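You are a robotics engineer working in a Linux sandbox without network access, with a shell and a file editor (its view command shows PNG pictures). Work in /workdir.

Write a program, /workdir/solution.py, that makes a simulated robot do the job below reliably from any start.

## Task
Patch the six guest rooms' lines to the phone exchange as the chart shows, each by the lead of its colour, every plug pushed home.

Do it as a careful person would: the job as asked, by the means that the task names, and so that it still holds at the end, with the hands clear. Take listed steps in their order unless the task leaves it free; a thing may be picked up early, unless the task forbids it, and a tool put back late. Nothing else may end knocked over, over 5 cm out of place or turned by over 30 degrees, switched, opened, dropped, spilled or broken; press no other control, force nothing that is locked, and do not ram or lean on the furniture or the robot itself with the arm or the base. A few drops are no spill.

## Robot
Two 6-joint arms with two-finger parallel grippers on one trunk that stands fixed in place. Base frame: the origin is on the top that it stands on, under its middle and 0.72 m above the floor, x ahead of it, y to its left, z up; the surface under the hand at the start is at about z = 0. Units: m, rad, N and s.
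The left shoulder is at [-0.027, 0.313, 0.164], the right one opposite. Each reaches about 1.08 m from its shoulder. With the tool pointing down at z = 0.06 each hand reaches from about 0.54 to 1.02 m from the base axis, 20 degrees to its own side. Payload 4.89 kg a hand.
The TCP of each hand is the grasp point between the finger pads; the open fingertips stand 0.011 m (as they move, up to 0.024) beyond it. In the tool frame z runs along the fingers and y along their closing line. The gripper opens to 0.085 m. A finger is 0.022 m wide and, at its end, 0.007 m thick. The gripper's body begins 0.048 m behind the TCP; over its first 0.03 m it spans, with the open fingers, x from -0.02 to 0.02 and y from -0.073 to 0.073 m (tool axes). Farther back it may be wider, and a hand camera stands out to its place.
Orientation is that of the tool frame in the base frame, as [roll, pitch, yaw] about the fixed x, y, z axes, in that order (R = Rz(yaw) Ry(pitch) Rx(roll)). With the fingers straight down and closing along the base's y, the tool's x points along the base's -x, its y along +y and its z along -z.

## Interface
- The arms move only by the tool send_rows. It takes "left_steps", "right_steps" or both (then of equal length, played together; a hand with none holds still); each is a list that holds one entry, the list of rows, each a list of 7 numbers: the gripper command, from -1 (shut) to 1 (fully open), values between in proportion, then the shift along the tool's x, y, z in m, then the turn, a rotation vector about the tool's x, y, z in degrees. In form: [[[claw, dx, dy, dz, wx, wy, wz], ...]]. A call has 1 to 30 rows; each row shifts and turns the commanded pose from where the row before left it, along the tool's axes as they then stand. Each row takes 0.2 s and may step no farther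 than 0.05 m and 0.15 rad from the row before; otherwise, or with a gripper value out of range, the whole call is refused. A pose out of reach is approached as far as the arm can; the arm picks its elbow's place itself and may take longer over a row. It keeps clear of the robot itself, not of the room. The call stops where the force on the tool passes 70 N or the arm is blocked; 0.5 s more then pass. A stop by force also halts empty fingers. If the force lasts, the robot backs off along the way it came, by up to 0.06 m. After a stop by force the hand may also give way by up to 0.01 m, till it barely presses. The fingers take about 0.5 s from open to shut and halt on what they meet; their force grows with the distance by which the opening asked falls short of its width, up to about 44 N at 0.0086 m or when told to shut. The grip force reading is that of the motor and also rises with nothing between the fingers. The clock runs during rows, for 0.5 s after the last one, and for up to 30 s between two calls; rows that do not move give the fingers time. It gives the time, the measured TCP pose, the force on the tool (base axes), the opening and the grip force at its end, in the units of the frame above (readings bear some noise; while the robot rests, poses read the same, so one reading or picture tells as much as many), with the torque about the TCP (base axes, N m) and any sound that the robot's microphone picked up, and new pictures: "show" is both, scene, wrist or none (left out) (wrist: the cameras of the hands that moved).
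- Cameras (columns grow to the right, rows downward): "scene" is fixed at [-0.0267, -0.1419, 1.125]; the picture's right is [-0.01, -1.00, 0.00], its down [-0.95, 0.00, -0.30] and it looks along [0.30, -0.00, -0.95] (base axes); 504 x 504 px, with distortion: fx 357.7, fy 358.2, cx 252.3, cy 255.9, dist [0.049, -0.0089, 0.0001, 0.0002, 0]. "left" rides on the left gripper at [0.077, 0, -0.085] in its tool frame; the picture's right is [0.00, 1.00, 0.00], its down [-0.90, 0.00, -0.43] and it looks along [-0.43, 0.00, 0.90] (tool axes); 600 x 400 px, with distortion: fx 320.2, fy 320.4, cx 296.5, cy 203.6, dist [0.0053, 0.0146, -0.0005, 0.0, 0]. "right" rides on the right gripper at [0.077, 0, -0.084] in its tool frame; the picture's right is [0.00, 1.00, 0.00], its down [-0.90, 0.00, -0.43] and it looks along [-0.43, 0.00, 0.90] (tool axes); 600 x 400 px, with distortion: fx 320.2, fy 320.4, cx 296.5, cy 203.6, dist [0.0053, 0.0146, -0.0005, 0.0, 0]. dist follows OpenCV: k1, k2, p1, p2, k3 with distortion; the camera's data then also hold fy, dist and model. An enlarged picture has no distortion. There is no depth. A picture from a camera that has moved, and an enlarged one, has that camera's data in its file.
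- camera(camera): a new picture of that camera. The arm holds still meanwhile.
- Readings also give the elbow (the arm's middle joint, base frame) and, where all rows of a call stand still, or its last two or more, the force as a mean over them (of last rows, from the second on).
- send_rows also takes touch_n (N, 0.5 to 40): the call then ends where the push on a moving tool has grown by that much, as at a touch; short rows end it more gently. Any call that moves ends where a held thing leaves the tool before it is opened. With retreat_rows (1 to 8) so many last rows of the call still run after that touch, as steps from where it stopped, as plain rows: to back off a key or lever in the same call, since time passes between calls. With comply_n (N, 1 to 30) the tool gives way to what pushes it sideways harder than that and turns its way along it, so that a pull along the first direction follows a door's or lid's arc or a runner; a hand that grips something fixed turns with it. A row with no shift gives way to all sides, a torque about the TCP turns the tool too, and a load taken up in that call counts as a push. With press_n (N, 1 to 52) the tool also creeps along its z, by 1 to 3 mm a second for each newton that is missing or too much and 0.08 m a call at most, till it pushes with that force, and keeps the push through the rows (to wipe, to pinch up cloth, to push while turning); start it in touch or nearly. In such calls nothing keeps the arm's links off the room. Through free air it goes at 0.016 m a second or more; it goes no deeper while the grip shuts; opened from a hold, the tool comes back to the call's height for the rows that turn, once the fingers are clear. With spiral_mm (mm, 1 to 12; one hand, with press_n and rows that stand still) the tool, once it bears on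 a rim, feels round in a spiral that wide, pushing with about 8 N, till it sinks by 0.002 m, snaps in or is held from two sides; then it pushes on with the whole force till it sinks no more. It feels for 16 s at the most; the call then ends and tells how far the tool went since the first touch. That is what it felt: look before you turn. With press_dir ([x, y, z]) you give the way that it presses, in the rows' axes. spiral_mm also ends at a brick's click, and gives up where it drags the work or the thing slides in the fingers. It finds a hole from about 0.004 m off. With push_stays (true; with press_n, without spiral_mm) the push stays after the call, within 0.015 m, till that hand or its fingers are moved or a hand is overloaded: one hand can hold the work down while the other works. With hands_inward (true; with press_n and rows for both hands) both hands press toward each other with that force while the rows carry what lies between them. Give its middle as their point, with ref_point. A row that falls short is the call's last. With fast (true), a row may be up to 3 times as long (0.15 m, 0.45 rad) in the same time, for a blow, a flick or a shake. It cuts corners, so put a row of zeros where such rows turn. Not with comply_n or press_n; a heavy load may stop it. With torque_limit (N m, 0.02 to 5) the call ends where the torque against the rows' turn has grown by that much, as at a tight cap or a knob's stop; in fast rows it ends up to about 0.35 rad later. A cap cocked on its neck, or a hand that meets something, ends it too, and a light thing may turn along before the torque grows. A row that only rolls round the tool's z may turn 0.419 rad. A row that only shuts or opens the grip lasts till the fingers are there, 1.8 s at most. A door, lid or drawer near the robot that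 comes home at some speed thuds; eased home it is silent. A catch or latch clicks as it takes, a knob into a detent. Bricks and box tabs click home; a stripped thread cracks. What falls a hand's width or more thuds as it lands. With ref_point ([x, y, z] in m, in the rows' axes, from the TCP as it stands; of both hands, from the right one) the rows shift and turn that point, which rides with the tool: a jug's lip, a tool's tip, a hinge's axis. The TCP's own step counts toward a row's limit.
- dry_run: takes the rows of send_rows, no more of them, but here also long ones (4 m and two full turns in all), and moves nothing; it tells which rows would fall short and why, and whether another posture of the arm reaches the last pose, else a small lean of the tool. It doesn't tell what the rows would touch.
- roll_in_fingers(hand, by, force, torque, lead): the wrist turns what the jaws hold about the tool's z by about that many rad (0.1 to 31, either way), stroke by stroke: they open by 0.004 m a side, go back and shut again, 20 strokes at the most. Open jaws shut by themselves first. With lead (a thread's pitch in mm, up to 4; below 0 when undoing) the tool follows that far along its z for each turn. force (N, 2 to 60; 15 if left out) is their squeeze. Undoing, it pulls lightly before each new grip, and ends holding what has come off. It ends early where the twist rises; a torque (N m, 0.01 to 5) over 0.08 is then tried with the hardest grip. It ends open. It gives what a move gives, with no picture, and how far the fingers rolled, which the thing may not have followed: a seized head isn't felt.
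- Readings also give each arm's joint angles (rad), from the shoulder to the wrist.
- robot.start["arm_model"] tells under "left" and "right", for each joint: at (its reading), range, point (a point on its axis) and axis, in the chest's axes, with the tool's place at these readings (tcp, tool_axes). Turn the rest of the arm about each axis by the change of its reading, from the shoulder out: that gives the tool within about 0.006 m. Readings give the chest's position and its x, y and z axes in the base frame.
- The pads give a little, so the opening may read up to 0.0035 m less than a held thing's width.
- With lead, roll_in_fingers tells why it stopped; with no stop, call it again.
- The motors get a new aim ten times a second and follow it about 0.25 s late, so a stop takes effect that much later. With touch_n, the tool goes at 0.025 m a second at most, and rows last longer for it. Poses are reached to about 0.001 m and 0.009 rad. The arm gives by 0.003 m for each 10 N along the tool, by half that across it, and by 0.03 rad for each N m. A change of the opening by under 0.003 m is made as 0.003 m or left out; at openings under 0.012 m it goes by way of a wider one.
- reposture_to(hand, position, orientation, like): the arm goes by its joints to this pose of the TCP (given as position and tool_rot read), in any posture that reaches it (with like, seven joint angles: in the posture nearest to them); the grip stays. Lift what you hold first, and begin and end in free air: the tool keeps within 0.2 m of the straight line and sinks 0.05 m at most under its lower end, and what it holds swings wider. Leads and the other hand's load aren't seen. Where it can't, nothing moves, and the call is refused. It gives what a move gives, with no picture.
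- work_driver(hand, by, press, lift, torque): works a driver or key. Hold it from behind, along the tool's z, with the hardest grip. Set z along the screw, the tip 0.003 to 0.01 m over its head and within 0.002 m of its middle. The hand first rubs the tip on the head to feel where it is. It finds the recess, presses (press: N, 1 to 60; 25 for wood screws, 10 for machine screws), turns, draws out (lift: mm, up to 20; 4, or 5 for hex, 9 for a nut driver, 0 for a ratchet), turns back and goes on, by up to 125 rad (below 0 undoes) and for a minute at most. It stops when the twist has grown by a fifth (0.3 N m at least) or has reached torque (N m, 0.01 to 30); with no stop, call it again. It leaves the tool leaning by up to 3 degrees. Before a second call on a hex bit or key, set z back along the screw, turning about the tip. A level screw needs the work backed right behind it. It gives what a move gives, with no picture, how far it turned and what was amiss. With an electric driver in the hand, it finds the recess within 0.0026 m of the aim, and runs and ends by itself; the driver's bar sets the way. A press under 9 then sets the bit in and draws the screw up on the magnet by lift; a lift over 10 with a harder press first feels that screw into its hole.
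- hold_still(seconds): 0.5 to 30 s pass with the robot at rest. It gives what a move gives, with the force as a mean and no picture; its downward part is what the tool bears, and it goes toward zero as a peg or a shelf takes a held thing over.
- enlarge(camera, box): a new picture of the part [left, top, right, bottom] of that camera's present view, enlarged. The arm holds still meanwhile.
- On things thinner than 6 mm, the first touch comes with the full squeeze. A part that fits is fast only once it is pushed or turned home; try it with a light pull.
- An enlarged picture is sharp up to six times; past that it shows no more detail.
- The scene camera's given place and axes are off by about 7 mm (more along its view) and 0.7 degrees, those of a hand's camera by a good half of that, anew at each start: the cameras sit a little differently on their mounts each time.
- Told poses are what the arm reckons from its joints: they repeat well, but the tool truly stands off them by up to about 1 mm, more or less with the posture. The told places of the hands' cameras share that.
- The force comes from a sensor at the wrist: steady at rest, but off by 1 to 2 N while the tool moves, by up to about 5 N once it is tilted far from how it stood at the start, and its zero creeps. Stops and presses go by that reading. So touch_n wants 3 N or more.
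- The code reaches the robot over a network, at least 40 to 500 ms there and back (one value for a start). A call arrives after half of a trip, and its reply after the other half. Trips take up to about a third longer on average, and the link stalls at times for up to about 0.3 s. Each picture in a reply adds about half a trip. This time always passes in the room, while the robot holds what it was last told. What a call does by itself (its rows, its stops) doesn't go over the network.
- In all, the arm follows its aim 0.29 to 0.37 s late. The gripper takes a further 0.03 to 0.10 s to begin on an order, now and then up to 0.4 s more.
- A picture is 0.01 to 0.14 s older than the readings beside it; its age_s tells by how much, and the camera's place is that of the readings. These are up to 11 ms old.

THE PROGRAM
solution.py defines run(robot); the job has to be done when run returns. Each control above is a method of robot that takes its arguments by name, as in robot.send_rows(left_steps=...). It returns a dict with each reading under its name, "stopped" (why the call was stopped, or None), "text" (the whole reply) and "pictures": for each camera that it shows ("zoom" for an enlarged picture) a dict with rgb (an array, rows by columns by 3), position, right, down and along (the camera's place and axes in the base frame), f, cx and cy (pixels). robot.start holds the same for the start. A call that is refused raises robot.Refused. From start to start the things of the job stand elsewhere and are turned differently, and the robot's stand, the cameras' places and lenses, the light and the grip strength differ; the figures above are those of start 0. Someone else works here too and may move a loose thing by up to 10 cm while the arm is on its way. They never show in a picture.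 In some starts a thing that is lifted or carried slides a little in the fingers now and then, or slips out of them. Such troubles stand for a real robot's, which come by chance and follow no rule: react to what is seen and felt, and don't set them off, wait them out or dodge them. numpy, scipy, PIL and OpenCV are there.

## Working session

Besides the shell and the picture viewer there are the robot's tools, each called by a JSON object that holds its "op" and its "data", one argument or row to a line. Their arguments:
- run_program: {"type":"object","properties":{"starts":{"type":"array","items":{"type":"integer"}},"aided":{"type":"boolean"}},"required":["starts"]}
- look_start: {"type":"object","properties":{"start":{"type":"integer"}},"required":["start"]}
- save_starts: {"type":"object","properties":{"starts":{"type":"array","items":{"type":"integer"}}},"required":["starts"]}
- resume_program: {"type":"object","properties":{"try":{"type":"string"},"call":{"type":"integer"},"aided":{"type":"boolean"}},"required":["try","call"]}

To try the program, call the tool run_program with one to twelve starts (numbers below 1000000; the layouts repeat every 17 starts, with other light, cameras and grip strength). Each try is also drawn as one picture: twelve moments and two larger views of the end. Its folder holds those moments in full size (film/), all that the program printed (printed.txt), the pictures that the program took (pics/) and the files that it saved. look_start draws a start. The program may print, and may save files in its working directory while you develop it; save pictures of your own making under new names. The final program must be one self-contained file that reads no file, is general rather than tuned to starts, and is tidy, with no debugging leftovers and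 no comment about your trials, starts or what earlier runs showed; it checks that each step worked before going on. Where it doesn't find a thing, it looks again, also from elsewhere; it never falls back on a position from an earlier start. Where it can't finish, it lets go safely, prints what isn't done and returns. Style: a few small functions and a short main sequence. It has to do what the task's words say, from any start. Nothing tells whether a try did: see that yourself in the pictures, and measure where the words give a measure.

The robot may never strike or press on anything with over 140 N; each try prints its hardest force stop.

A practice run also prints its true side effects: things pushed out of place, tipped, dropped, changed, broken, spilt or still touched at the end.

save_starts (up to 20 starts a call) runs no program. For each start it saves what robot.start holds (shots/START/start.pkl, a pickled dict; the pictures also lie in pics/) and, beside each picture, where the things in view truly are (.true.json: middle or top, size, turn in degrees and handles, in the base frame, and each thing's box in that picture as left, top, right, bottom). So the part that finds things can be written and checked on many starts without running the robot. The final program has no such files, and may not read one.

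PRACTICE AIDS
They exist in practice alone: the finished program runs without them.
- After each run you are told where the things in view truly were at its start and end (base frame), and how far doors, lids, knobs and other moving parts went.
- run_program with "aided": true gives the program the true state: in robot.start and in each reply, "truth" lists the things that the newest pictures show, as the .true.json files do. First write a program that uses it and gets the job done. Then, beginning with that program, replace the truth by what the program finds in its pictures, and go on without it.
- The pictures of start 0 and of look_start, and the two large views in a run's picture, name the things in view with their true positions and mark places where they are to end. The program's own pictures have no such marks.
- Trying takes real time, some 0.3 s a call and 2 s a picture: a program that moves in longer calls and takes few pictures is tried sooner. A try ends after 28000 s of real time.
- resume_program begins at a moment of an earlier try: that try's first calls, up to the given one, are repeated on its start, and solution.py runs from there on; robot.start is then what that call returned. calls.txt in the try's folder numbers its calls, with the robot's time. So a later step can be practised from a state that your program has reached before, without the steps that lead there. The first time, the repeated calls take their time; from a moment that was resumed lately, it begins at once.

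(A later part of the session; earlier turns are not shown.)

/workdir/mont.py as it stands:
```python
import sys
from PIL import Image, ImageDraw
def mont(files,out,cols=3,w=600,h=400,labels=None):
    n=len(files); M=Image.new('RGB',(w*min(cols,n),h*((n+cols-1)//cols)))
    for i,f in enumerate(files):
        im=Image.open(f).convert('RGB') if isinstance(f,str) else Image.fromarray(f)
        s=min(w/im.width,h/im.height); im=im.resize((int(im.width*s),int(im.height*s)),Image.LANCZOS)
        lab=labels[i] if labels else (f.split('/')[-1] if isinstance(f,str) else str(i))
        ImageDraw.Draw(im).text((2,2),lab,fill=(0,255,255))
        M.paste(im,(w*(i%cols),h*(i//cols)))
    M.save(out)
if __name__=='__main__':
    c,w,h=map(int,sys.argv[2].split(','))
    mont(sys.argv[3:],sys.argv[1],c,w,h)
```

View /workdir/v/end53.png

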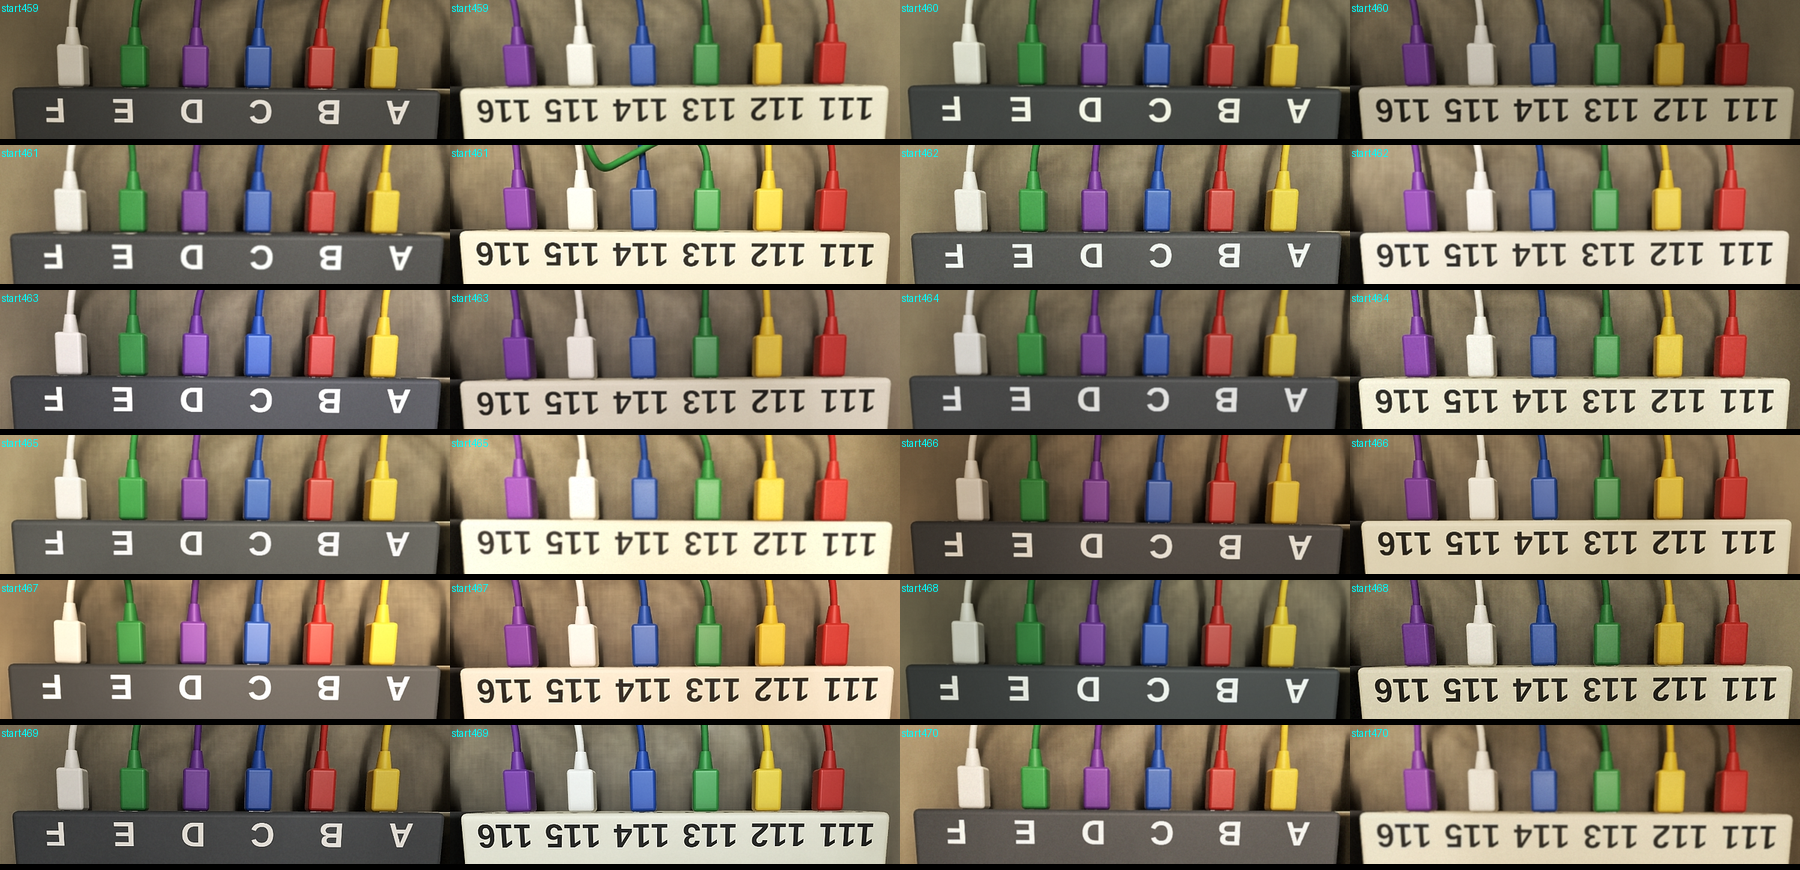

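{"op": "run_program", "data": {
  "starts": [471,472,473,474,475,476,477,478,479,480,481,482]
}}

```text
start 471: the program ran to its end; ended at 1325 s after 671 calls; force stops 0; side effects: none; picture: runs/054_start471/film.png
truly, at the start (base frame, m): red patch lead middle [0.343, -0.278, 0.003]; red phone plug middle [0.453, -0.213, 0.007], turned -70.0 degrees; red phone plug middle [0.462, -0.247, 0.007], turned -63.0 degrees; yellow patch lead middle [0.433, 0.529, 0.003]; yellow phone plug middle [0.52, 0.494, 0.007], turned -69.0 degrees; yellow phone plug middle [0.532, 0.462, 0.007], turned -69.0 degrees; green patch lead middle [0.373, -0.102, 0.003]; green phone plug middle [0.496, -0.067, 0.007], turned -92.0 degrees; green phone plug middle [0.495, -0.101, 0.007], turned -92.0 degrees; blue patch lead middle [0.171, 0.558, 0.003]; blue phone plug middle [0.296, 0.544, 0.007], turned -104.0 degrees; blue phone plug middle [0.288, 0.511, 0.007], turned -104.0 degrees; white patch lead middle [0.257, -0.322, 0.004]; white phone plug middle [0.374, -0.276, 0.007], turned -77.0 degrees; white phone plug middle [0.381, -0.301, 0.007], turned -73.0 degrees; purple patch lead middle [0.328, 0.483, 0.003]
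truly, at the end (base frame, m): red patch lead middle [0.211, 0.223, 0.021]; red phone plug middle [0.294, 0.087, 0.03], turned -91.0 degrees; red phone plug middle [0.295, 0.357, 0.03], turned -90.0 degrees; yellow patch lead middle [0.216, 0.214, 0.02]; yellow phone plug middle [0.295, 0.321, 0.03], turned -89.0 degrees; yellow phone plug middle [0.295, 0.123, 0.03], turned 90.0 degrees; green patch lead middle [0.235, 0.13, 0.025]; green phone plug middle [0.295, 0.285, 0.03], turned -90.0 degrees; green phone plug middle [0.294, -0.021, 0.03], turned -91.0 degrees; blue patch lead middle [0.196, 0.147, 0.017]; blue phone plug middle [0.294, 0.051, 0.03], turned -90.0 degrees; blue phone plug middle [0.294, 0.249, 0.03], turned -89.0 degrees; white patch lead middle [0.192, 0.078, 0.017]; white phone plug middle [0.295, 0.213, 0.03], turned -90.0 degrees; white phone plug middle [0.294, -0.057, 0.03], turned -91.0 degrees; purple patch lead middle [0.19, 0.099, 0.012]

start 472: the program ran to its end; ended at 1008 s after 594 calls; force stops 0; side effects: none; picture: runs/054_start472/film.png
truly, at the start (base frame, m): red patch lead middle [0.352, -0.294, 0.008]; red phone plug middle [0.47, -0.257, 0.007], turned -80.0 degrees; red phone plug middle [0.476, -0.29, 0.007], turned -80.0 degrees; yellow patch lead middle [0.248, 0.503, 0.003]; yellow phone plug middle [0.373, 0.488, 0.007], turned -105.0 degrees; yellow phone plug middle [0.365, 0.455, 0.007], turned -105.0 degrees; green patch lead middle [0.252, -0.292, 0.003]; green phone plug middle [0.377, -0.281, 0.007], turned -93.0 degrees; green phone plug middle [0.375, -0.315, 0.007], turned -93.0 degrees; blue patch lead middle [0.389, 0.316, 0.003]; blue phone plug middle [0.515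, 0.319, 0.007], turned -96.0 degrees; blue phone plug middle [0.511, 0.285, 0.007], turned -96.0 degrees; white patch lead middle [0.34, -0.356, 0.003]; white phone plug middle [0.464, -0.337, 0.007], turned -89.0 degrees; white phone plug middle [0.465, -0.371, 0.007], turned -89.0 degrees; purple patch lead middle [0.218, 0.281, 0.003]
truly, at the end (base frame, m): red patch lead middle [0.203, 0.069, 0.03]; red phone plug middle [0.294, -0.063, 0.03], turned -91.0 degrees; red phone plug middle [0.295, 0.207, 0.03], turned -90.0 degrees; yellow patch lead middle [0.196, 0.073, 0.012]; yellow phone plug middle [0.294, -0.027, 0.03], turned -91.0 degrees; yellow phone plug middle [0.294, 0.171, 0.03], turned -89.0 degrees; green patch lead middle [0.21, -0.019, 0.028]; green phone plug middle [0.294, -0.171, 0.03], turned -91.0 degrees; green phone plug middle [0.295, 0.135, 0.03], turned -90.0 degrees; blue patch lead middle [0.195, 0.001, 0.014]; blue phone plug middle [0.294, -0.099, 0.03], turned -90.0 degrees; blue phone plug middle [0.294, 0.099, 0.03], turned -90.0 degrees; white patch lead middle [0.212, -0.072, 0.018]; white phone plug middle [0.294, -0.207, 0.03], turned -91.0 degrees; white phone plug middle [0.294, 0.063, 0.03], turned -89.0 degrees; purple patch lead middle [0.189, -0.053, 0.012]

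start 473: the program ran to its end; ended at 1047 s after 666 calls; force stops 0; side effects: none; picture: runs/054_start473/film.png
truly, at the start (base frame, m): red patch lead middle [0.35, -0.543, 0.003]; red phone plug middle [0.472, -0.521, 0.007], turned -83.0 degrees; red phone plug middle [0.476, -0.555, 0.007], turned -83.0 degrees; yellow patch lead middle [0.25, 0.28, 0.003]; yellow phone plug middle [0.374, 0.303, 0.007], turned -87.0 degrees; yellow phone plug middle [0.376, 0.269, 0.007], turned -87.0 degrees; green patch lead middle [0.357, -0.424, 0.003]; green phone plug middle [0.483, -0.421, 0.007], turned -96.0 degrees; green phone plug middle [0.479, -0.455, 0.007], turned -96.0 degrees; blue patch lead middle [0.354, 0.248, 0.003]; blue phone plug middle [0.475, 0.268, 0.007], turned -124.0 degrees; blue phone plug middle [0.456, 0.24, 0.007], turned -124.0 degrees; white phone plug middle [0.258, -0.586, 0.007], turned -65.0 degrees; white phone plug middle [0.273, -0.617, 0.007], turned -65.0 degrees; purple patch lead middle [0.297, 0.146, 0.003]; purple phone plug middle [0.421, 0.166, 0.007], turned -89.0 degrees
truly, at the end (base frame, m): red patch lead middle [0.208, -0.08, 0.022]; red phone plug middle [0.294, -0.213, 0.03], turned -91.0 degrees; red phone plug middle [0.294, 0.057, 0.03], turned -90.0 degrees; yellow patch lead middle [0.197, -0.078, 0.012]; yellow phone plug middle [0.294, -0.177, 0.03], turned -91.0 degrees; yellow phone plug middle [0.294, 0.021, 0.03], turned -89.0 degrees; green patch lead middle [0.237, -0.16, 0.024]; green phone plug middle [0.294, -0.015, 0.03], turned -90.0 degrees; green phone plug middle [0.294, -0.321, 0.03], turned -91.0 degrees; blue patch lead middle [0.205, -0.167, 0.017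]; blue phone plug middle [0.294, -0.249, 0.03], turned -90.0 degrees; blue phone plug middle [0.294, -0.051, 0.03], turned -89.0 degrees; white patch lead middle [0.211, -0.221, 0.02]; white phone plug middle [0.294, -0.357, 0.03], turned -90.0 degrees; white phone plug middle [0.294, -0.087, 0.03], turned -90.0 degrees; purple patch lead middle [0.189, -0.203, 0.011]

start 474: the program ran to its end; ended at 1022 s after 553 calls; force stops 0; side effects: none; picture: runs/054_start474/film.png
truly, at the start (base frame, m): red patch lead middle [0.393, -0.266, 0.003]; red phone plug middle [0.508, -0.317, 0.007], turned -122.0 degrees; red phone plug middle [0.49, -0.346, 0.007], turned -122.0 degrees; yellow phone plug middle [0.376, 0.534, 0.007], turned -115.0 degrees; yellow phone plug middle [0.362, 0.503, 0.007], turned -115.0 degrees; green patch lead middle [0.232, -0.163, 0.003]; green phone plug middle [0.339, -0.228, 0.007], turned -129.0 degrees; green phone plug middle [0.318, -0.255, 0.007], turned -129.0 degrees; blue patch lead middle [0.334, 0.366, 0.003]; blue phone plug middle [0.44, 0.434, 0.007], turned -65.0 degrees; blue phone plug middle [0.454, 0.404, 0.007], turned -65.0 degrees; white patch lead middle [0.24, -0.372, 0.003]; white phone plug middle [0.361, -0.407, 0.007], turned -114.0 degrees; white phone plug middle [0.347, -0.438, 0.007], turned -114.0 degrees; purple patch lead middle [0.325, 0.3, 0.003]; purple phone plug middle [0.436, 0.347, 0.007], turned -63.0 degrees
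truly, at the end (base frame, m): red patch lead middle [0.2, 0.114, 0.016]; red phone plug middle [0.294, -0.013, 0.03], turned -90.0 degrees; red phone plug middle [0.295, 0.257, 0.03], turned -90.0 degrees; yellow patch lead middle [0.196, 0.123, 0.013]; yellow phone plug middle [0.294, 0.023, 0.03], turned -90.0 degrees; yellow phone plug middle [0.295, 0.221, 0.03], turned -90.0 degrees; green patch lead middle [0.23, 0.033, 0.024]; green phone plug middle [0.295, 0.185, 0.03], turned -90.0 degrees; green phone plug middle [0.294, -0.121, 0.03], turned -91.0 degrees; blue patch lead middle [0.196, 0.05, 0.013]; blue phone plug middle [0.294, -0.049, 0.03], turned -90.0 degrees; blue phone plug middle [0.294, 0.149, 0.03], turned -90.0 degrees; white patch lead middle [0.214, -0.022, 0.018]; white phone plug middle [0.294, -0.157, 0.03], turned -91.0 degrees; white phone plug middle [0.294, 0.113, 0.03], turned -89.0 degrees; purple patch lead middle [0.188, -0.003, 0.012]

start 475: the program ran to its end; ended at 908 s after 557 calls; force stops 0; side effects: none; picture: runs/054_start475/film.png
truly, at the start (base frame, m): red patch lead middle [0.3, -0.237, 0.003]; red phone plug middle [0.421, -0.205, 0.007], turned -83.0 degrees; red phone plug middle [0.425, -0.239, 0.007], turned -83.0 degrees; yellow patch lead middle [0.168, 0.59, 0.003]; yellow phone plug middle [0.29, 0.622, 0.007], turned -83.0 degrees; yellow phone plug middle [0.294, 0.588, 0.007], turned -83.0 degrees; green patch lead middle [0.292, -0.127, 0.003]; green phone plug middle [0.417, -0.109, 0.007], turned -89.0 degrees; green phone plug middle [0.417, -0.143, 0.007], turned -89.0 degrees; blue patch lead middle [0.276, 0.491, 0.003]; blue phone plug middle [0.396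, 0.528, 0.007], turned -81.0 degrees; blue phone plug middle [0.402, 0.494, 0.007], turned -81.0 degrees; white patch lead middle [0.215, -0.313, 0.003]; white phone plug middle [0.341, -0.313, 0.007], turned -97.0 degrees; white phone plug middle [0.337, -0.346, 0.007], turned -97.0 degrees; purple patch lead middle [0.428, 0.242, 0.029]
truly, at the end (base frame, m): red patch lead middle [0.209, 0.22, 0.024]; red phone plug middle [0.294, 0.087, 0.03], turned -90.0 degrees; red phone plug middle [0.295, 0.357, 0.03], turned -90.0 degrees; yellow patch lead middle [0.194, 0.219, 0.012]; yellow phone plug middle [0.294, 0.123, 0.03], turned -90.0 degrees; yellow phone plug middle [0.295, 0.321, 0.03], turned -89.0 degrees; green patch lead middle [0.225, 0.134, 0.027]; green phone plug middle [0.295, 0.285, 0.03], turned -90.0 degrees; green phone plug middle [0.294, -0.021, 0.03], turned -91.0 degrees; blue patch lead middle [0.203, 0.155, 0.013]; blue phone plug middle [0.294, 0.051, 0.03], turned -90.0 degrees; blue phone plug middle [0.295, 0.249, 0.03], turned -90.0 degrees; white patch lead middle [0.209, 0.078, 0.024]; white phone plug middle [0.294, -0.057, 0.03], turned -90.0 degrees; white phone plug middle [0.295, 0.213, 0.03], turned -90.0 degrees; purple patch lead middle [0.219, 0.103, 0.014]

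start 476: the program ran to its end; ended at 1049 s after 599 calls; force stops 0; side effects: none; picture: runs/054_start476/film.png
truly, at the start (base frame, m): red patch lead middle [0.367, -0.47, 0.003]; red phone plug middle [0.491, -0.455, 0.007], turned -94.0 degrees; red phone plug middle [0.489, -0.489, 0.007], turned -94.0 degrees; yellow patch lead middle [0.204, 0.278, 0.003]; yellow phone plug middle [0.317, 0.334, 0.007], turned -72.0 degrees; yellow phone plug middle [0.327, 0.301, 0.007], turned -72.0 degrees; green patch lead middle [0.234, -0.487, 0.003]; green phone plug middle [0.343, -0.423, 0.007], turned -72.0 degrees; green phone plug middle [0.356, -0.455, 0.007], turned -67.0 degrees; blue patch lead middle [0.371, 0.198, 0.003]; blue phone plug middle [0.475, 0.265, 0.007], turned -58.0 degrees; blue phone plug middle [0.493, 0.236, 0.007], turned -58.0 degrees; white patch lead middle [0.22, -0.561, 0.004]; white phone plug middle [0.338, -0.614, 0.007], turned -122.0 degrees; white phone plug middle [0.314, -0.639, 0.007], turned -116.0 degrees; purple patch lead middle [0.186, 0.111, 0.003]
truly, at the end (base frame, m): red patch lead middle [0.206, -0.078, 0.023]; red phone plug middle [0.294, -0.213, 0.03], turned -91.0 degrees; red phone plug middle [0.294, 0.057, 0.03], turned -90.0 degrees; yellow patch lead middle [0.196, -0.078, 0.014]; yellow phone plug middle [0.294, -0.177, 0.03], turned -90.0 degrees; yellow phone plug middle [0.294, 0.021, 0.03], turned -89.0 degrees; green patch lead middle [0.23, -0.167, 0.023]; green phone plug middle [0.294, -0.015, 0.03], turned -90.0 degrees; green phone plug middle [0.294, -0.321, 0.03], turned -91.0 degrees; blue patch lead middle [0.196, -0.15, 0.012]; blue phone plug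 middle [0.294, -0.249, 0.03], turned -90.0 degrees; blue phone plug middle [0.294, -0.051, 0.03], turned -90.0 degrees; white patch lead middle [0.199, -0.223, 0.02]; white phone plug middle [0.294, -0.357, 0.03], turned -92.0 degrees; white phone plug middle [0.294, -0.087, 0.03], turned -90.0 degrees; purple patch lead middle [0.202, -0.214, 0.017]

start 477: the program ran to its end; ended at 1050 s after 596 calls; force stops 0; side effects: none; picture: runs/054_start477/film.png
truly, at the start (base frame, m): red patch lead middle [0.341, -0.225, 0.003]; red phone plug middle [0.466, -0.241, 0.007], turned -105.0 degrees; red phone plug middle [0.457, -0.274, 0.007], turned -105.0 degrees; yellow patch lead middle [0.385, 0.519, 0.007]; yellow phone plug middle [0.508, 0.521, 0.007], turned -95.0 degrees; yellow phone plug middle [0.505, 0.487, 0.007], turned -95.0 degrees; green patch lead middle [0.36, -0.156, 0.003]; green phone plug middle [0.481, -0.121, 0.007], turned -82.0 degrees; green phone plug middle [0.486, -0.155, 0.007], turned -82.0 degrees; blue patch lead middle [0.295, 0.534, 0.003]; blue phone plug middle [0.421, 0.519, 0.007], turned -99.0 degrees; blue phone plug middle [0.41, 0.491, 0.007], turned -100.0 degrees; white patch lead middle [0.189, -0.312, 0.003]; white phone plug middle [0.312, -0.342, 0.007], turned -112.0 degrees; white phone plug middle [0.299, -0.374, 0.007], turned -112.0 degrees; purple patch lead middle [0.283, 0.462, 0.003]
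truly, at the end (base frame, m): red patch lead middle [0.21, 0.172, 0.023]; red phone plug middle [0.294, 0.037, 0.03], turned -90.0 degrees; red phone plug middle [0.294, 0.307, 0.03], turned -90.0 degrees; yellow patch lead middle [0.203, 0.168, 0.015]; yellow phone plug middle [0.294, 0.073, 0.03], turned -90.0 degrees; yellow phone plug middle [0.294, 0.271, 0.03], turned -89.0 degrees; green patch lead middle [0.208, 0.081, 0.021]; green phone plug middle [0.294, -0.071, 0.03], turned -90.0 degrees; green phone plug middle [0.294, 0.235, 0.03], turned -90.0 degrees; blue patch lead middle [0.195, 0.101, 0.014]; blue phone plug middle [0.294, 0.001, 0.03], turned -90.0 degrees; blue phone plug middle [0.294, 0.199, 0.03], turned -89.0 degrees; white patch lead middle [0.199, 0.025, 0.023]; white phone plug middle [0.294, -0.107, 0.03], turned -91.0 degrees; white phone plug middle [0.294, 0.163, 0.03], turned -90.0 degrees; purple patch lead middle [0.202, 0.036, 0.016]

start 478: the program ran to its end; ended at 900 s after 551 calls; force stops 0; side effects: none; picture: runs/054_start478/film.png
truly, at the start (base frame, m): red patch lead middle [0.343, -0.238, 0.003]; red phone plug middle [0.463, -0.274, 0.007], turned -115.0 degrees; red phone plug middle [0.449, -0.305, 0.007], turned -115.0 degrees; yellow patch lead middle [0.399, 0.466, 0.003]; yellow phone plug middle [0.517, 0.489, 0.007], turned -75.0 degrees; yellow phone plug middle [0.526, 0.456, 0.007], turned -75.0 degrees; green patch lead middle [0.363, -0.203, 0.005]; green phone plug middle [0.474, -0.161, 0.007], turned -124.0 degrees; green phone plug middle [0.455, -0.189, 0.007], turned -124.0 degrees; blue patch lead middle [0.33, 0.385, 0.003]; blue phone plug middle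 [0.438, 0.434, 0.007], turned -57.0 degrees; blue phone plug middle [0.456, 0.405, 0.007], turned -57.0 degrees; white patch lead middle [0.235, -0.326, 0.003]; white phone plug middle [0.357, -0.359, 0.007], turned -113.0 degrees; white phone plug middle [0.344, -0.39, 0.007], turned -113.0 degrees; purple patch lead middle [0.258, 0.333, 0.003]
truly, at the end (base frame, m): red patch lead middle [0.204, 0.114, 0.022]; red phone plug middle [0.294, -0.013, 0.03], turned -90.0 degrees; red phone plug middle [0.295, 0.257, 0.03], turned -90.0 degrees; yellow patch lead middle [0.196, 0.124, 0.013]; yellow phone plug middle [0.294, 0.023, 0.03], turned -90.0 degrees; yellow phone plug middle [0.294, 0.221, 0.03], turned -89.0 degrees; green patch lead middle [0.24, 0.026, 0.033]; green phone plug middle [0.294, -0.121, 0.03], turned -90.0 degrees; green phone plug middle [0.295, 0.185, 0.03], turned -90.0 degrees; blue patch lead middle [0.197, 0.046, 0.011]; blue phone plug middle [0.294, -0.049, 0.03], turned -90.0 degrees; blue phone plug middle [0.294, 0.149, 0.03], turned -89.0 degrees; white patch lead middle [0.211, -0.022, 0.018]; white phone plug middle [0.294, -0.157, 0.03], turned -90.0 degrees; white phone plug middle [0.294, 0.113, 0.03], turned -90.0 degrees; purple patch lead middle [0.189, -0.004, 0.012]

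start 479: the program ran to its end; ended at 920 s after 552 calls; force stops 0; side effects: none; picture: runs/054_start479/film.png
truly, at the start (base frame, m): red patch lead middle [0.218, -0.208, 0.003]; red phone plug middle [0.344, -0.206, 0.007], turned -97.0 degrees; red phone plug middle [0.34, -0.24, 0.007], turned -97.0 degrees; yellow patch lead middle [0.182, 0.61, 0.003]; yellow phone plug middle [0.306, 0.63, 0.007], turned -89.0 degrees; yellow phone plug middle [0.306, 0.596, 0.007], turned -89.0 degrees; green patch lead middle [0.257, -0.092, 0.003]; green phone plug middle [0.378, -0.126, 0.007], turned -113.0 degrees; green phone plug middle [0.364, -0.158, 0.007], turned -114.0 degrees; blue patch lead middle [0.4, 0.409, 0.003]; blue phone plug middle [0.522, 0.439, 0.007], turned -84.0 degrees; blue phone plug middle [0.526, 0.405, 0.007], turned -84.0 degrees; white patch lead middle [0.372, -0.269, 0.003]; white phone plug middle [0.497, -0.254, 0.007], turned -91.0 degrees; white phone plug middle [0.497, -0.288, 0.007], turned -91.0 degrees; purple patch lead middle [0.257, 0.524, 0.003]
truly, at the end (base frame, m): red patch lead middle [0.199, 0.216, 0.019]; red phone plug middle [0.294, 0.087, 0.03], turned -90.0 degrees; red phone plug middle [0.294, 0.357, 0.03], turned -90.0 degrees; yellow patch lead middle [0.197, 0.219, 0.012]; yellow phone plug middle [0.294, 0.123, 0.03], turned -90.0 degrees; yellow phone plug middle [0.294, 0.321, 0.03], turned -89.0 degrees; green patch lead middle [0.231, 0.134, 0.022]; green phone plug middle [0.294, 0.285, 0.03], turned -90.0 degrees; green phone plug middle [0.294, -0.021, 0.03], turned -91.0 degrees; blue patch lead middle [0.195, 0.168, 0.019]; blue phone plug middle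 [0.294, 0.051, 0.03], turned -91.0 degrees; blue phone plug middle [0.294, 0.249, 0.03], turned -90.0 degrees; white patch lead middle [0.211, 0.078, 0.02]; white phone plug middle [0.294, -0.057, 0.03], turned -90.0 degrees; white phone plug middle [0.294, 0.213, 0.03], turned -90.0 degrees; purple patch lead middle [0.189, 0.098, 0.011]

start 480: the program ran to its end; ended at 887 s after 575 calls; force stops 0; side effects: none; picture: runs/054_start480/film.png
truly, at the start (base frame, m): red patch lead middle [0.401, -0.49, 0.003]; red phone plug middle [0.525, -0.479, 0.007], turned -121.0 degrees; red phone plug middle [0.508, -0.508, 0.007], turned -121.0 degrees; yellow patch lead middle [0.375, 0.269, 0.003]; yellow phone plug middle [0.494, 0.279, 0.007], turned -79.0 degrees; yellow phone plug middle [0.501, 0.246, 0.007], turned -80.0 degrees; green patch lead middle [0.261, -0.39, 0.003]; green phone plug middle [0.377, -0.439, 0.007], turned -121.0 degrees; green phone plug middle [0.36, -0.468, 0.007], turned -121.0 degrees; blue patch lead middle [0.243, 0.2, 0.004]; blue phone plug middle [0.365, 0.243, 0.007], turned -79.0 degrees; blue phone plug middle [0.363, 0.209, 0.007], turned -74.0 degrees; white patch lead middle [0.182, -0.699, 0.003]; white phone plug middle [0.269, -0.608, 0.007], turned -51.0 degrees; white phone plug middle [0.29, -0.635, 0.007], turned -51.0 degrees; purple patch lead middle [0.152, 0.159, 0.004]
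truly, at the end (base frame, m): red patch lead middle [0.214, -0.076, 0.021]; red phone plug middle [0.294, -0.213, 0.03], turned -90.0 degrees; red phone plug middle [0.294, 0.057, 0.03], turned -90.0 degrees; yellow patch lead middle [0.196, -0.079, 0.012]; yellow phone plug middle [0.294, -0.177, 0.03], turned -91.0 degrees; yellow phone plug middle [0.294, 0.021, 0.03], turned -89.0 degrees; green patch lead middle [0.221, -0.177, 0.024]; green phone plug middle [0.294, -0.321, 0.03], turned -90.0 degrees; green phone plug middle [0.294, -0.015, 0.03], turned -89.0 degrees; blue patch lead middle [0.199, -0.151, 0.016]; blue phone plug middle [0.294, -0.249, 0.03], turned -90.0 degrees; blue phone plug middle [0.294, -0.051, 0.03], turned -89.0 degrees; white patch lead middle [0.211, -0.221, 0.02]; white phone plug middle [0.294, -0.357, 0.03], turned -90.0 degrees; white phone plug middle [0.294, -0.087, 0.03], turned -90.0 degrees; purple patch lead middle [0.199, -0.191, 0.014]

start 481: the program ran to its end; ended at 966 s after 600 calls; force stops 0; side effects: none; picture: runs/054_start481/film.png
truly, at the start (base frame, m): red patch lead middle [0.365, -0.203, 0.007]; red phone plug middle [0.489, -0.202, 0.007], turned -96.0 degrees; red phone plug middle [0.485, -0.236, 0.007], turned -96.0 degrees; yellow patch lead middle [0.411, 0.509, 0.009]; yellow phone plug middle [0.532, 0.475, 0.007], turned -115.0 degrees; yellow phone plug middle [0.517, 0.444, 0.007], turned -115.0 degrees; green patch lead middle [0.241, -0.17, 0.003]; green phone plug middle [0.372, -0.139, 0.007], turned -80.0 degrees; green phone plug middle [0.354, -0.175, 0.007], turned -74.0 degrees; blue patch lead middle [0.293, 0.475, 0.004]; blue phone plug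 middle [0.402, 0.538, 0.007], turned -68.0 degrees; blue phone plug middle [0.414, 0.506, 0.007], turned -67.0 degrees; white patch lead middle [0.18, -0.275, 0.003]; white phone plug middle [0.3, -0.278, 0.007], turned -98.0 degrees; white phone plug middle [0.305, -0.313, 0.007], turned -105.0 degrees; purple patch lead middle [0.392, 0.438, 0.003]
truly, at the end (base frame, m): red patch lead middle [0.219, 0.219, 0.025]; red phone plug middle [0.294, 0.357, 0.03], turned 90.0 degrees; red phone plug middle [0.294, 0.087, 0.03], turned -91.0 degrees; yellow patch lead middle [0.196, 0.223, 0.013]; yellow phone plug middle [0.294, 0.123, 0.03], turned -91.0 degrees; yellow phone plug middle [0.294, 0.321, 0.03], turned -90.0 degrees; green patch lead middle [0.237, 0.129, 0.04]; green phone plug middle [0.294, 0.285, 0.03], turned -90.0 degrees; green phone plug middle [0.294, -0.021, 0.03], turned -91.0 degrees; blue patch lead middle [0.195, 0.151, 0.017]; blue phone plug middle [0.294, 0.051, 0.03], turned -90.0 degrees; blue phone plug middle [0.294, 0.249, 0.03], turned -90.0 degrees; white patch lead middle [0.226, 0.098, 0.031]; white phone plug middle [0.294, -0.057, 0.03], turned -91.0 degrees; white phone plug middle [0.294, 0.213, 0.03], turned -91.0 degrees; purple patch lead middle [0.19, 0.108, 0.02]
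Trying the yellow lead again: the lead did not come up in the fingers.

start 482: the program ran to its end; ended at 987 s after 586 calls; force stops 0; side effects: none; picture: runs/054_start482/film.png
truly, at the start (base frame, m): red patch lead middle [0.388, -0.096, 0.033]; red phone plug middle [0.503, -0.1, 0.007], turned -99.0 degrees; red phone plug middle [0.498, -0.133, 0.007], turned -98.0 degrees; yellow patch lead middle [0.389, 0.487, 0.003]; yellow phone plug middle [0.496, 0.531, 0.007], turned -57.0 degrees; yellow phone plug middle [0.515, 0.503, 0.007], turned -57.0 degrees; green patch lead middle [0.298, -0.194, 0.003]; green phone plug middle [0.413, -0.142, 0.007], turned -73.0 degrees; green phone plug middle [0.423, -0.175, 0.007], turned -73.0 degrees; blue patch lead middle [0.296, 0.534, 0.003]; blue phone plug middle [0.418, 0.564, 0.007], turned -84.0 degrees; blue phone plug middle [0.421, 0.53, 0.007], turned -84.0 degrees; white patch lead middle [0.293, -0.373, 0.003]; white phone plug middle [0.387, -0.29, 0.007], turned -56.0 degrees; white phone plug middle [0.406, -0.318, 0.007], turned -56.0 degrees; purple patch lead middle [0.282, 0.445, 0.003]
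truly, at the end (base frame, m): red patch lead middle [0.22, 0.223, 0.019]; red phone plug middle [0.294, 0.087, 0.03], turned -91.0 degrees; red phone plug middle [0.294, 0.357, 0.03], turned -90.0 degrees; yellow patch lead middle [0.209, 0.209, 0.013]; yellow phone plug middle [0.294, 0.123, 0.03], turned -90.0 degrees; yellow phone plug middle [0.294, 0.321, 0.03], turned -89.0 degrees; green patch lead middle [0.206, 0.129, 0.021]; green phone plug middle [0.294, -0.021, 0.03], turned -90.0 degrees; green phone plug middle [0.294, 0.285, 0.03], turned -90.0 degrees; blue patch lead middle [0.192, 0.154, 0.014]; blue phone plug middle [0.294, 0.051, 0.03], turned -90.0 degrees; blue phone plug middle [0.294, 0.249, 0.03], turned -89.0 degrees; white patch lead middle [0.209, 0.078, 0.021]; white phone plug middle [0.294, -0.057, 0.03], turned -90.0 degrees; white phone plug middle [0.294, 0.213, 0.03], turned -90.0 degrees; purple patch lead middle [0.2, 0.089, 0.014]
```

```bash
cd /workdir && cmp solution.py final_v16.py && echo same && python3 endpics.py 54 && ls -la v/a.png && cat endpics.py && wc -l solution.py && grep -n -i -E "truth|open\(|imwrite|pickle|DEV|debug" solution.py | head
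```

```text
same
-rw-r--r-- 1 agent agent 1987909 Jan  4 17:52 v/a.png
import sys,glob,numpy as np
from PIL import Image
from mont import mont
ims=[];lab=[]
for d in sorted(glob.glob('runs/%03d_start*'%int(sys.argv[1]))):
    Z=sorted(glob.glob(d+'/pics/*_zoom.png'),key=lambda f:int(f.split('/')[-1].split('_')[0]))
    for f in Z[-1],Z[-2]:
        a=np.array(Image.open(f).convert('RGB')); h=len(a); ims.append(a[int(h*.25):int(h*.72)]); lab.append(d[9:])
mont(ims,'v/a.png',4,450,145,lab)
1774 solution.py
```

View /workdir/v/a.png

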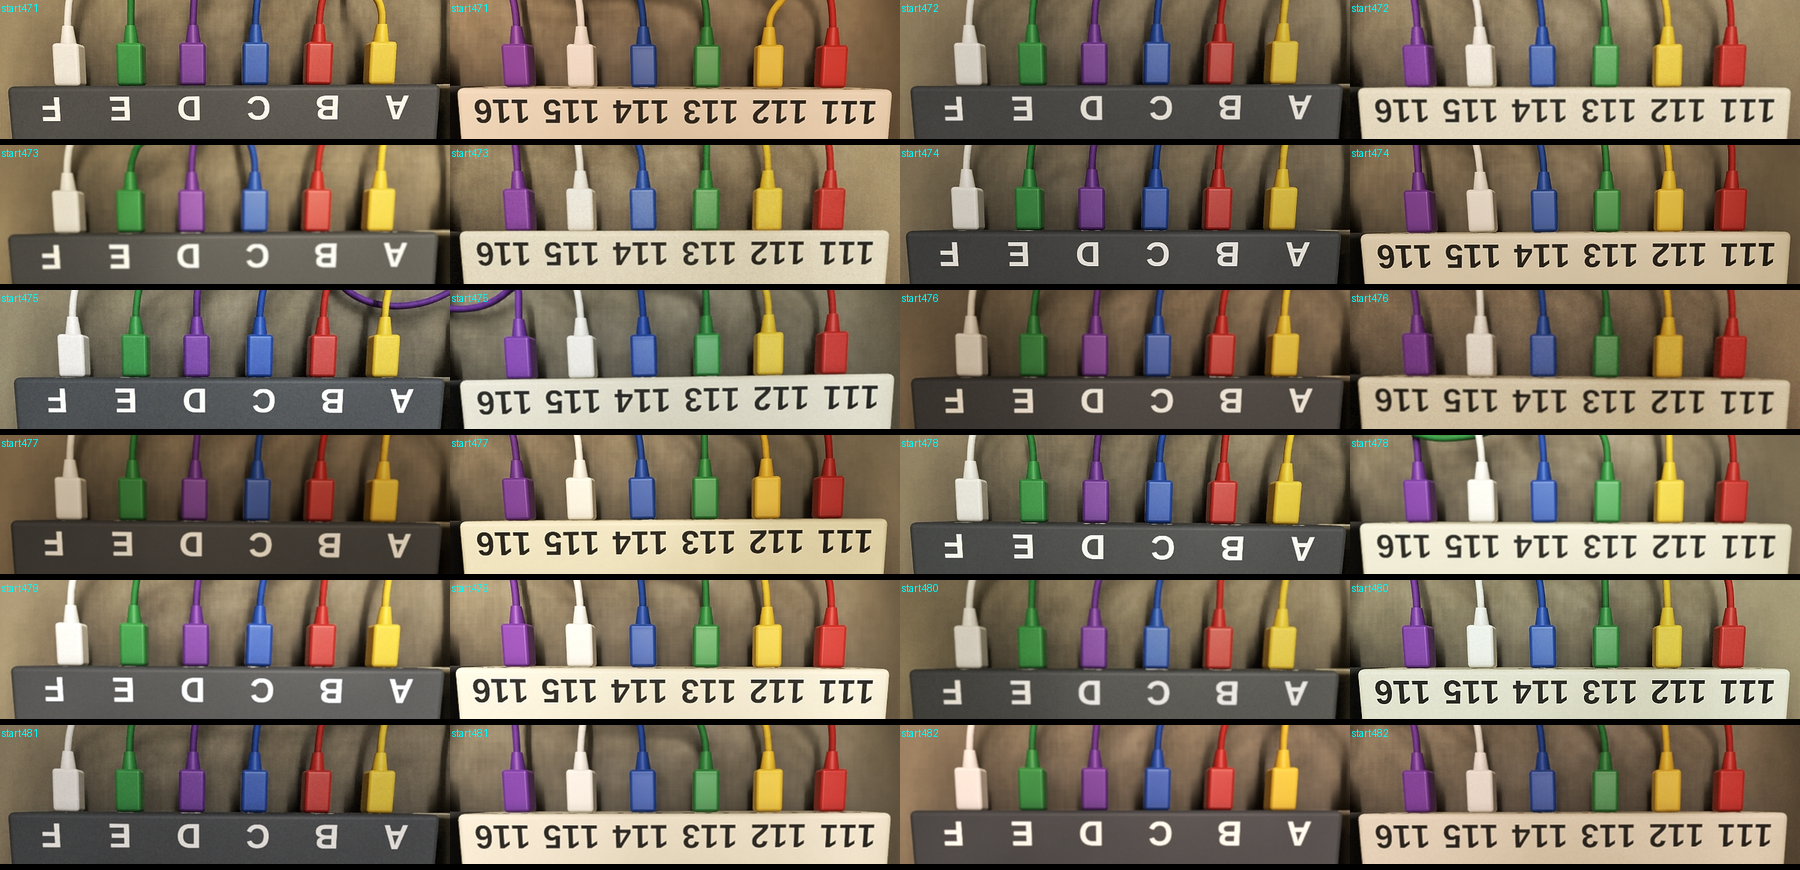

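```bash
cd /workdir && for d in runs/053_start* runs/054_start*; do echo "== $d"; cat $d/printed.txt | head -20; done; ls runs/054_start471* ; sed -n 1,60p solution.py; tail -70 solution.py
```

```text
== runs/053_start459
Trying the blue lead again: the lead did not come up in the fingers.
Trying the green lead again: the plug lies on its side.
Trying the green lead again: the lead did not come up in the fingers.
== runs/053_start460
== runs/053_start461
== runs/053_start462
== runs/053_start463
== runs/053_start464
== runs/053_start465
== runs/053_start466
== runs/053_start467
Trying the red lead again: the plug lies on its side.
== runs/053_start468
== runs/053_start469
Trying the purple lead again: the lead did not come up in the fingers.
== runs/053_start470
== runs/054_start471
== runs/054_start472
== runs/054_start473
== runs/054_start474
== runs/054_start475
== runs/054_start476
== runs/054_start477
== runs/054_start478
== runs/054_start479
== runs/054_start480
== runs/054_start481
Trying the yellow lead again: the lead did not come up in the fingers.
== runs/054_start482
calls.txt
film
film.png
pics
printed.txt
solution.py
"""Patch the guest rooms' lines to the phone exchange as the chart shows.

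The hand cameras find the jack boxes, calibrate themselves on the jacks and read the chart. Then each
plug is found by its colour, taken, measured in the fingers and pushed into its jack until it snaps in.
A plug that lies badly is first laid down anew, and one on its side is righted by passing it from hand
to hand. At the end the jacks are inspected from above.
"""
import contextlib
import functools
import itertools
from dataclasses import dataclass, replace

import cv2
import numpy as np
from scipy import ndimage
from scipy.optimize import least_squares, linear_sum_assignment
from scipy.spatial import ConvexHull
from scipy.spatial.distance import cdist
from scipy.spatial.transform import Rotation

MM = 0.001


class Trouble(Exception):
    """A step did not work."""


# ---------------------------------------------------------------- poses and pictures

def pose(position=(0, 0, 0), yaw=0.0, pitch=0.0, roll=0.0):
    """A 4 x 4 transform; the angles are in degrees."""
    result = np.eye(4)
    result[:3, :3] = Rotation.from_euler("xyz", [roll, pitch, yaw], degrees=True).as_matrix()
    result[:3, 3] = position
    return result


def shift(x=0.0, y=0.0, z=0.0):
    result = np.eye(4)
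    result[:3, 3] = x, y, z
    return result


def inv(frame):
    return np.linalg.inv(frame)


def apply(frame, points):
    return np.asarray(points, float) @ frame[:3, :3].T + frame[:3, 3]


def apart(frame, other):
    return np.linalg.norm(frame[:3, 3] - other[:3, 3])


def yaw_of(frame):
    return np.degrees(np.arctan2(-frame[0, 1], frame[1, 1]))


def wrap(angle):
        if desk.travel(arm, above, [around]):
            if lower(arm, around):
                arm.set_gap(0)
                push_home(arm, jack, grip)
                arm.set_gap(NARROW_GAP)
            rise(arm)
            return


def inspect(desk):
    """Look at the jacks from straight above; how deep the plug sits in each that has its colour."""
    depths = {}
    for box in (GUESTS, EXCHANGE):
        sight = desk.survey(apply(desk.arms[0].boxes[box], (-2 * MM, 0, 0)), 0.095, 0.3, STRAIGHT_DOWN)
        arm = next(iter(desk.working))
        for jack in [jack for jack in ALL_JACKS if jack.box == box]:
            seat = jack.frame(arm)
            if sight and sight.view.shows(apply(seat, [*BODY, *BOOT])).all():
                plug = sight.fit_plug(desk.wanted[jack], seat[:3, 3], [yaw_of(seat)])
                x, y, _ = (inv(seat) @ plug.frame)[:3, 3]
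                if plug.score > (0.15 if jack in desk.seated else 0.65) and abs(y) < 5 * MM:
                    depths[jack] = HOME + x + WHITE_LOOKS_SHORT * (plug.colour == WHITE)
            elif jack in desk.seated:
                depths[jack] = HOME
    return depths


def check_jacks(desk):
    """Push in any plug that stands out, and note which jacks are served."""
    depths = inspect(desk)
    doubtful = [jack for jack in depths if depths[jack] < HOME - 2 * MM or jack not in desk.seated]
    for jack in doubtful:
        press_again(desk, jack, min(depths[jack], HOME))
    if doubtful:
        depths = inspect(desk)
    desk.seated.clear()
    desk.standing_out = [jack for jack in depths if depths[jack] < HOME - 3.5 * MM]
    for jack in depths:
        desk.seat(jack)


def open_jacks(desk):
    return [jack for jack in ALL_JACKS if jack not in desk.seated or jack in desk.standing_out]


def finish(desk):
    """Let go of everything, take the hands away and say what is not done."""
    set_down(desk)
    for arm in list(desk.working):
        with contextlib.suppress(Trouble):
            desk.park(arm)
    for jack in open_jacks(desk):
        print(f"Not done: no plug is home in {jack}.")


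def run(robot):
    desk = Desk(robot)
    try:
        get_to_know(desk)
        order = order_leads(desk)
        for _ in range(3):
            for colour in order:
                patch(desk, colour)
            check_jacks(desk)
            if not open_jacks(desk):
                break
    except (Trouble, robot.Refused) as trouble:
        print(f"Giving up: {trouble}.")
    finally:
        finish(desk)
```

```bash
cd /workdir && cat mont.py | head -30; ls runs/054_start471/pics | head -30; head -30 runs/054_start471/calls.txt | cut -c1-150; grep -n "def .*chart" -A22 solution.py | head -120
```

```text
import sys
from PIL import Image, ImageDraw
def mont(files,out,cols=3,w=600,h=400,labels=None):
    n=len(files); M=Image.new('RGB',(w*min(cols,n),h*((n+cols-1)//cols)))
    for i,f in enumerate(files):
        im=Image.open(f).convert('RGB') if isinstance(f,str) else Image.fromarray(f)
        s=min(w/im.width,h/im.height); im=im.resize((int(im.width*s),int(im.height*s)),Image.LANCZOS)
        lab=labels[i] if labels else (f.split('/')[-1] if isinstance(f,str) else str(i))
        ImageDraw.Draw(im).text((2,2),lab,fill=(0,255,255))
        M.paste(im,(w*(i%cols),h*(i//cols)))
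    M.save(out)
if __name__=='__main__':
    c,w,h=map(int,sys.argv[2].split(','))
    mont(sys.argv[3:],sys.argv[1],c,w,h)
000_left.json
000_left.png
000_right.json
000_right.png
000_scene.json
000_scene.png
001_left.json
001_left.png
002_right.json
002_right.png
010_left.json
010_left.png
012_left.json
012_left.png
016_zoom.json
016_zoom.png
019_zoom.json
019_zoom.png
023_zoom.json
023_zoom.png
027_zoom.json
027_zoom.png
030_zoom.json
030_zoom.png
034_zoom.json
034_zoom.png
038_zoom.json
038_zoom.png
041_zoom.json
041_zoom.png
1 0.2 s camera
2 0.9 s camera
3 4.4 s send_rows
4 8.2 s send_rows
5 8.7 s dry_run
6 12.4 s send_rows
7 15.4 s send_rows
8 15.9 s camera
9 18.3 s send_rows
10 18.8 s camera
11 19.6 s dry_run
12 23.1 s send_rows
13 23.5 s enlarge
14 24.2 s dry_run
15 27.9 s send_rows
16 28.3 s enlarge
17 29.1 s dry_run
18 31.8 s send_rows
19 32.2 s enlarge
20 33.0 s dry_run
21 35.6 s send_rows
22 36.1 s enlarge
23 36.8 s dry_run
24 39.7 s send_rows
25 40.2 s enlarge
26 40.9 s dry_run
27 43.6 s send_rows
28 44.0 s enlarge
29 44.8 s dry_run
30 47.5 s send_rows
371:def find_chart(view, middle):
372-    """Best match of the chart's print somewhere behind the boxes: score and frame."""
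373-    cell = 3 * MM
374-    ups, ys = np.arange(0.03, 0.29, cell), np.arange(-160, 161) * cell
375-    up, y = ups[:, None], ys[np.abs(ys) < 0.2]
376-    rows = np.abs(up - CHART_ROWS).min(1, keepdims=True) < 0.012
377-    columns = (np.abs(y) < 0.102) + 0.6 * (np.abs(y - 0.155) < 0.03) + 0.7 * (np.abs(y - LETTER_COLUMN) < 0.011)
378-    template = detail(-(rows * columns + 0.7 * (up > 0.261)), 1, 8)
379-    paleness, sheet = np.log(view.rgb.min(2) + 20), apply(SHEET, grid(ups, ys, [0])[:, :, 0])
380-
381-    def match(x, yaw):
382-        frame = middle @ pose((x, 0, 0), yaw)
383-        flat = detail(sample(paleness, view.project(apply(frame, sheet))), 1, 8)
384-        scores = cv2.matchTemplate(flat, template, cv2.TM_CCOEFF_NORMED)[0]
385-        return scores.max(), x, yaw, frame @ shift(y=ys[scores.argmax()] - y[0])
386-
387-    best = (0, 0.2, 0)
388-    for step, count in ((1, 13), (0.25, 4)):
389-        steps = step * np.arange(-count, count + 1)
390-        tries = itertools.product(best[1] + 0.01 * steps, best[2] + 3 * steps[np.abs(steps) < 9])
391-        best = max((match(x, yaw) for x, yaw in tries), key=lambda item: item[0])
392-    return best[0], best[3]
393-
--
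410:def read_chart(view, chart):
411-    """For each lead's colour its guest jack and its exchange jack; None if the print is unclear."""
412-    def patches(y, half_width, half_height):
413-        area = grid(np.linspace(half_height, -half_height, 64), np.linspace(half_width, -half_width, 64), [0])
414-        return [sample(view.rgb, view.project(apply(chart @ SHEET, area[:, :, 0] + [row, y, 0])))
415-                for row in CHART_ROWS]
416-
417-    def read_column(y, half_width, signs, font):
418-        drawn = [cv2.putText(np.zeros((100, 100), np.uint8), sign, (20, 80), font, 3, 255, 10) for sign in signs]
419-        seen = [glyph(-patch.mean(2)) for patch in patches(y, half_width, 0.017)]
420-        return assign(np.inner(seen, [glyph(image.astype(np.float32)) for image in drawn]), range(6))
421-
422-    inks = [np.median(bar, (0, 1)) / np.median(paper, (0, 1))
423-            for bar, paper in zip(patches(-0.08, 0.012, 0.006), patches(-0.117, 0.006, 0.006))]
424-    colours, colour_fit = assign(1 - cdist(inks, list(INKS.values())), list(INKS))
425-    rooms, room_fit = read_column(DIGIT_COLUMN - 0.002, 0.0125, "123456", cv2.FONT_HERSHEY_COMPLEX)
426-    letters, letter_fit = read_column(LETTER_COLUMN, 0.017, "ABCDEF", cv2.FONT_HERSHEY_DUPLEX)
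427-    if min(colour_fit, room_fit, letter_fit) > 0.4:
428-        return dict(zip(colours, zip(rooms, letters)))
429-    return None
430-
431-
432-# ---------------------------------------------------------------- seeing the leads
--
454:def chart_solid(chart):
455-    """The chart with a margin above and the space behind it."""
456-    sides = [-CHART_WIDTH / 2 - 4 * MM, CHART_WIDTH / 2 + 4 * MM]
457-    sheet = apply(SHEET, block([-4 * MM, CHART_LENGTH + 0.02], sides, [0]))
458-    return Solid(apply(chart, [*sheet, *block([CHART_DEPTH], sides, [0, sheet[:, 2].max()])]))
459-
460-
461-def link_solid(start, end, radius):
462-    ball = block(*[[-1, -0.4, 0.4, 1]] * 3)
463-    ball = radius * ball / np.linalg.norm(ball, axis=1, keepdims=True)
464-    return Solid(np.vstack([start + ball, end + ball]))
465-
466-
467-def fill_hull(image, pixels, value):
468-    hull = cv2.convexHull(np.round(np.clip(pixels, -2e4, 2e4) * 16).astype(np.int32))
469-    return cv2.fillConvexPoly(image, hull, value, cv2.LINE_8, 4)
470-
471-
472-def ring(x, radius):
473-    angles = np.radians(np.arange(0, 360, 30))
474-    return np.column_stack([np.full(12, x), radius * np.cos(angles), radius * np.sin(angles)])
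475-
476-
--
985:def study_chart(desk, arm):
986-    """Read which colour each jack is to get, looking again until the chart is clear."""
987-    for y in (0, 0.1, -0.1):
988-        chart = desk.middle @ shift(0.18, y)
989-        for _ in range(3):
990-            centre = apply(chart @ SHEET, (0.15, 0, 0))
991-            any(desk.travel(arm, arm.viewpoint(centre, 0.40, 0, pitch, 19)) for pitch in (-30, -20, -10))
992-            view = arm.look()
993-            score, chart = find_chart(view, desk.middle)
994-            rows = read_chart(view, chart)
995-            if rows and score > 0.62:
996-                desk.solids.append(chart_solid(chart))
997-                desk.wanted = {Jack(box, number): COLOURS.index(colour)
998-                               for colour, numbers in rows.items() for box, number in enumerate(numbers)}
999-                return
1000-    raise Trouble("the chart could not be read")
1001-
1002-
1003-def get_to_know(desk):
1004-    left, right = desk.arms
1005-    raise_arms(desk)
1006-    desk.use(left)
1007-    locate_boxes(desk, left)
```

```bash
cd /workdir && python3 - <<'E'
import glob
from mont import mont
fs=[];lab=[]
for d in sorted(glob.glob('runs/053_start*')+glob.glob('runs/054_start*')):
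    L=sorted(glob.glob(d+'/pics/*.png'),key=lambda f:int(f.split('/')[-1].split('_')[0]))
    i=next(k for k,f in enumerate(L) if 'zoom' in f)
    fs.append([f for f in L[:i] if 'left' in f][-1]); lab.append(d[9:])
mont(fs,'v/charts.png',6,330,220,lab)
E
```

```text
(no output)
```

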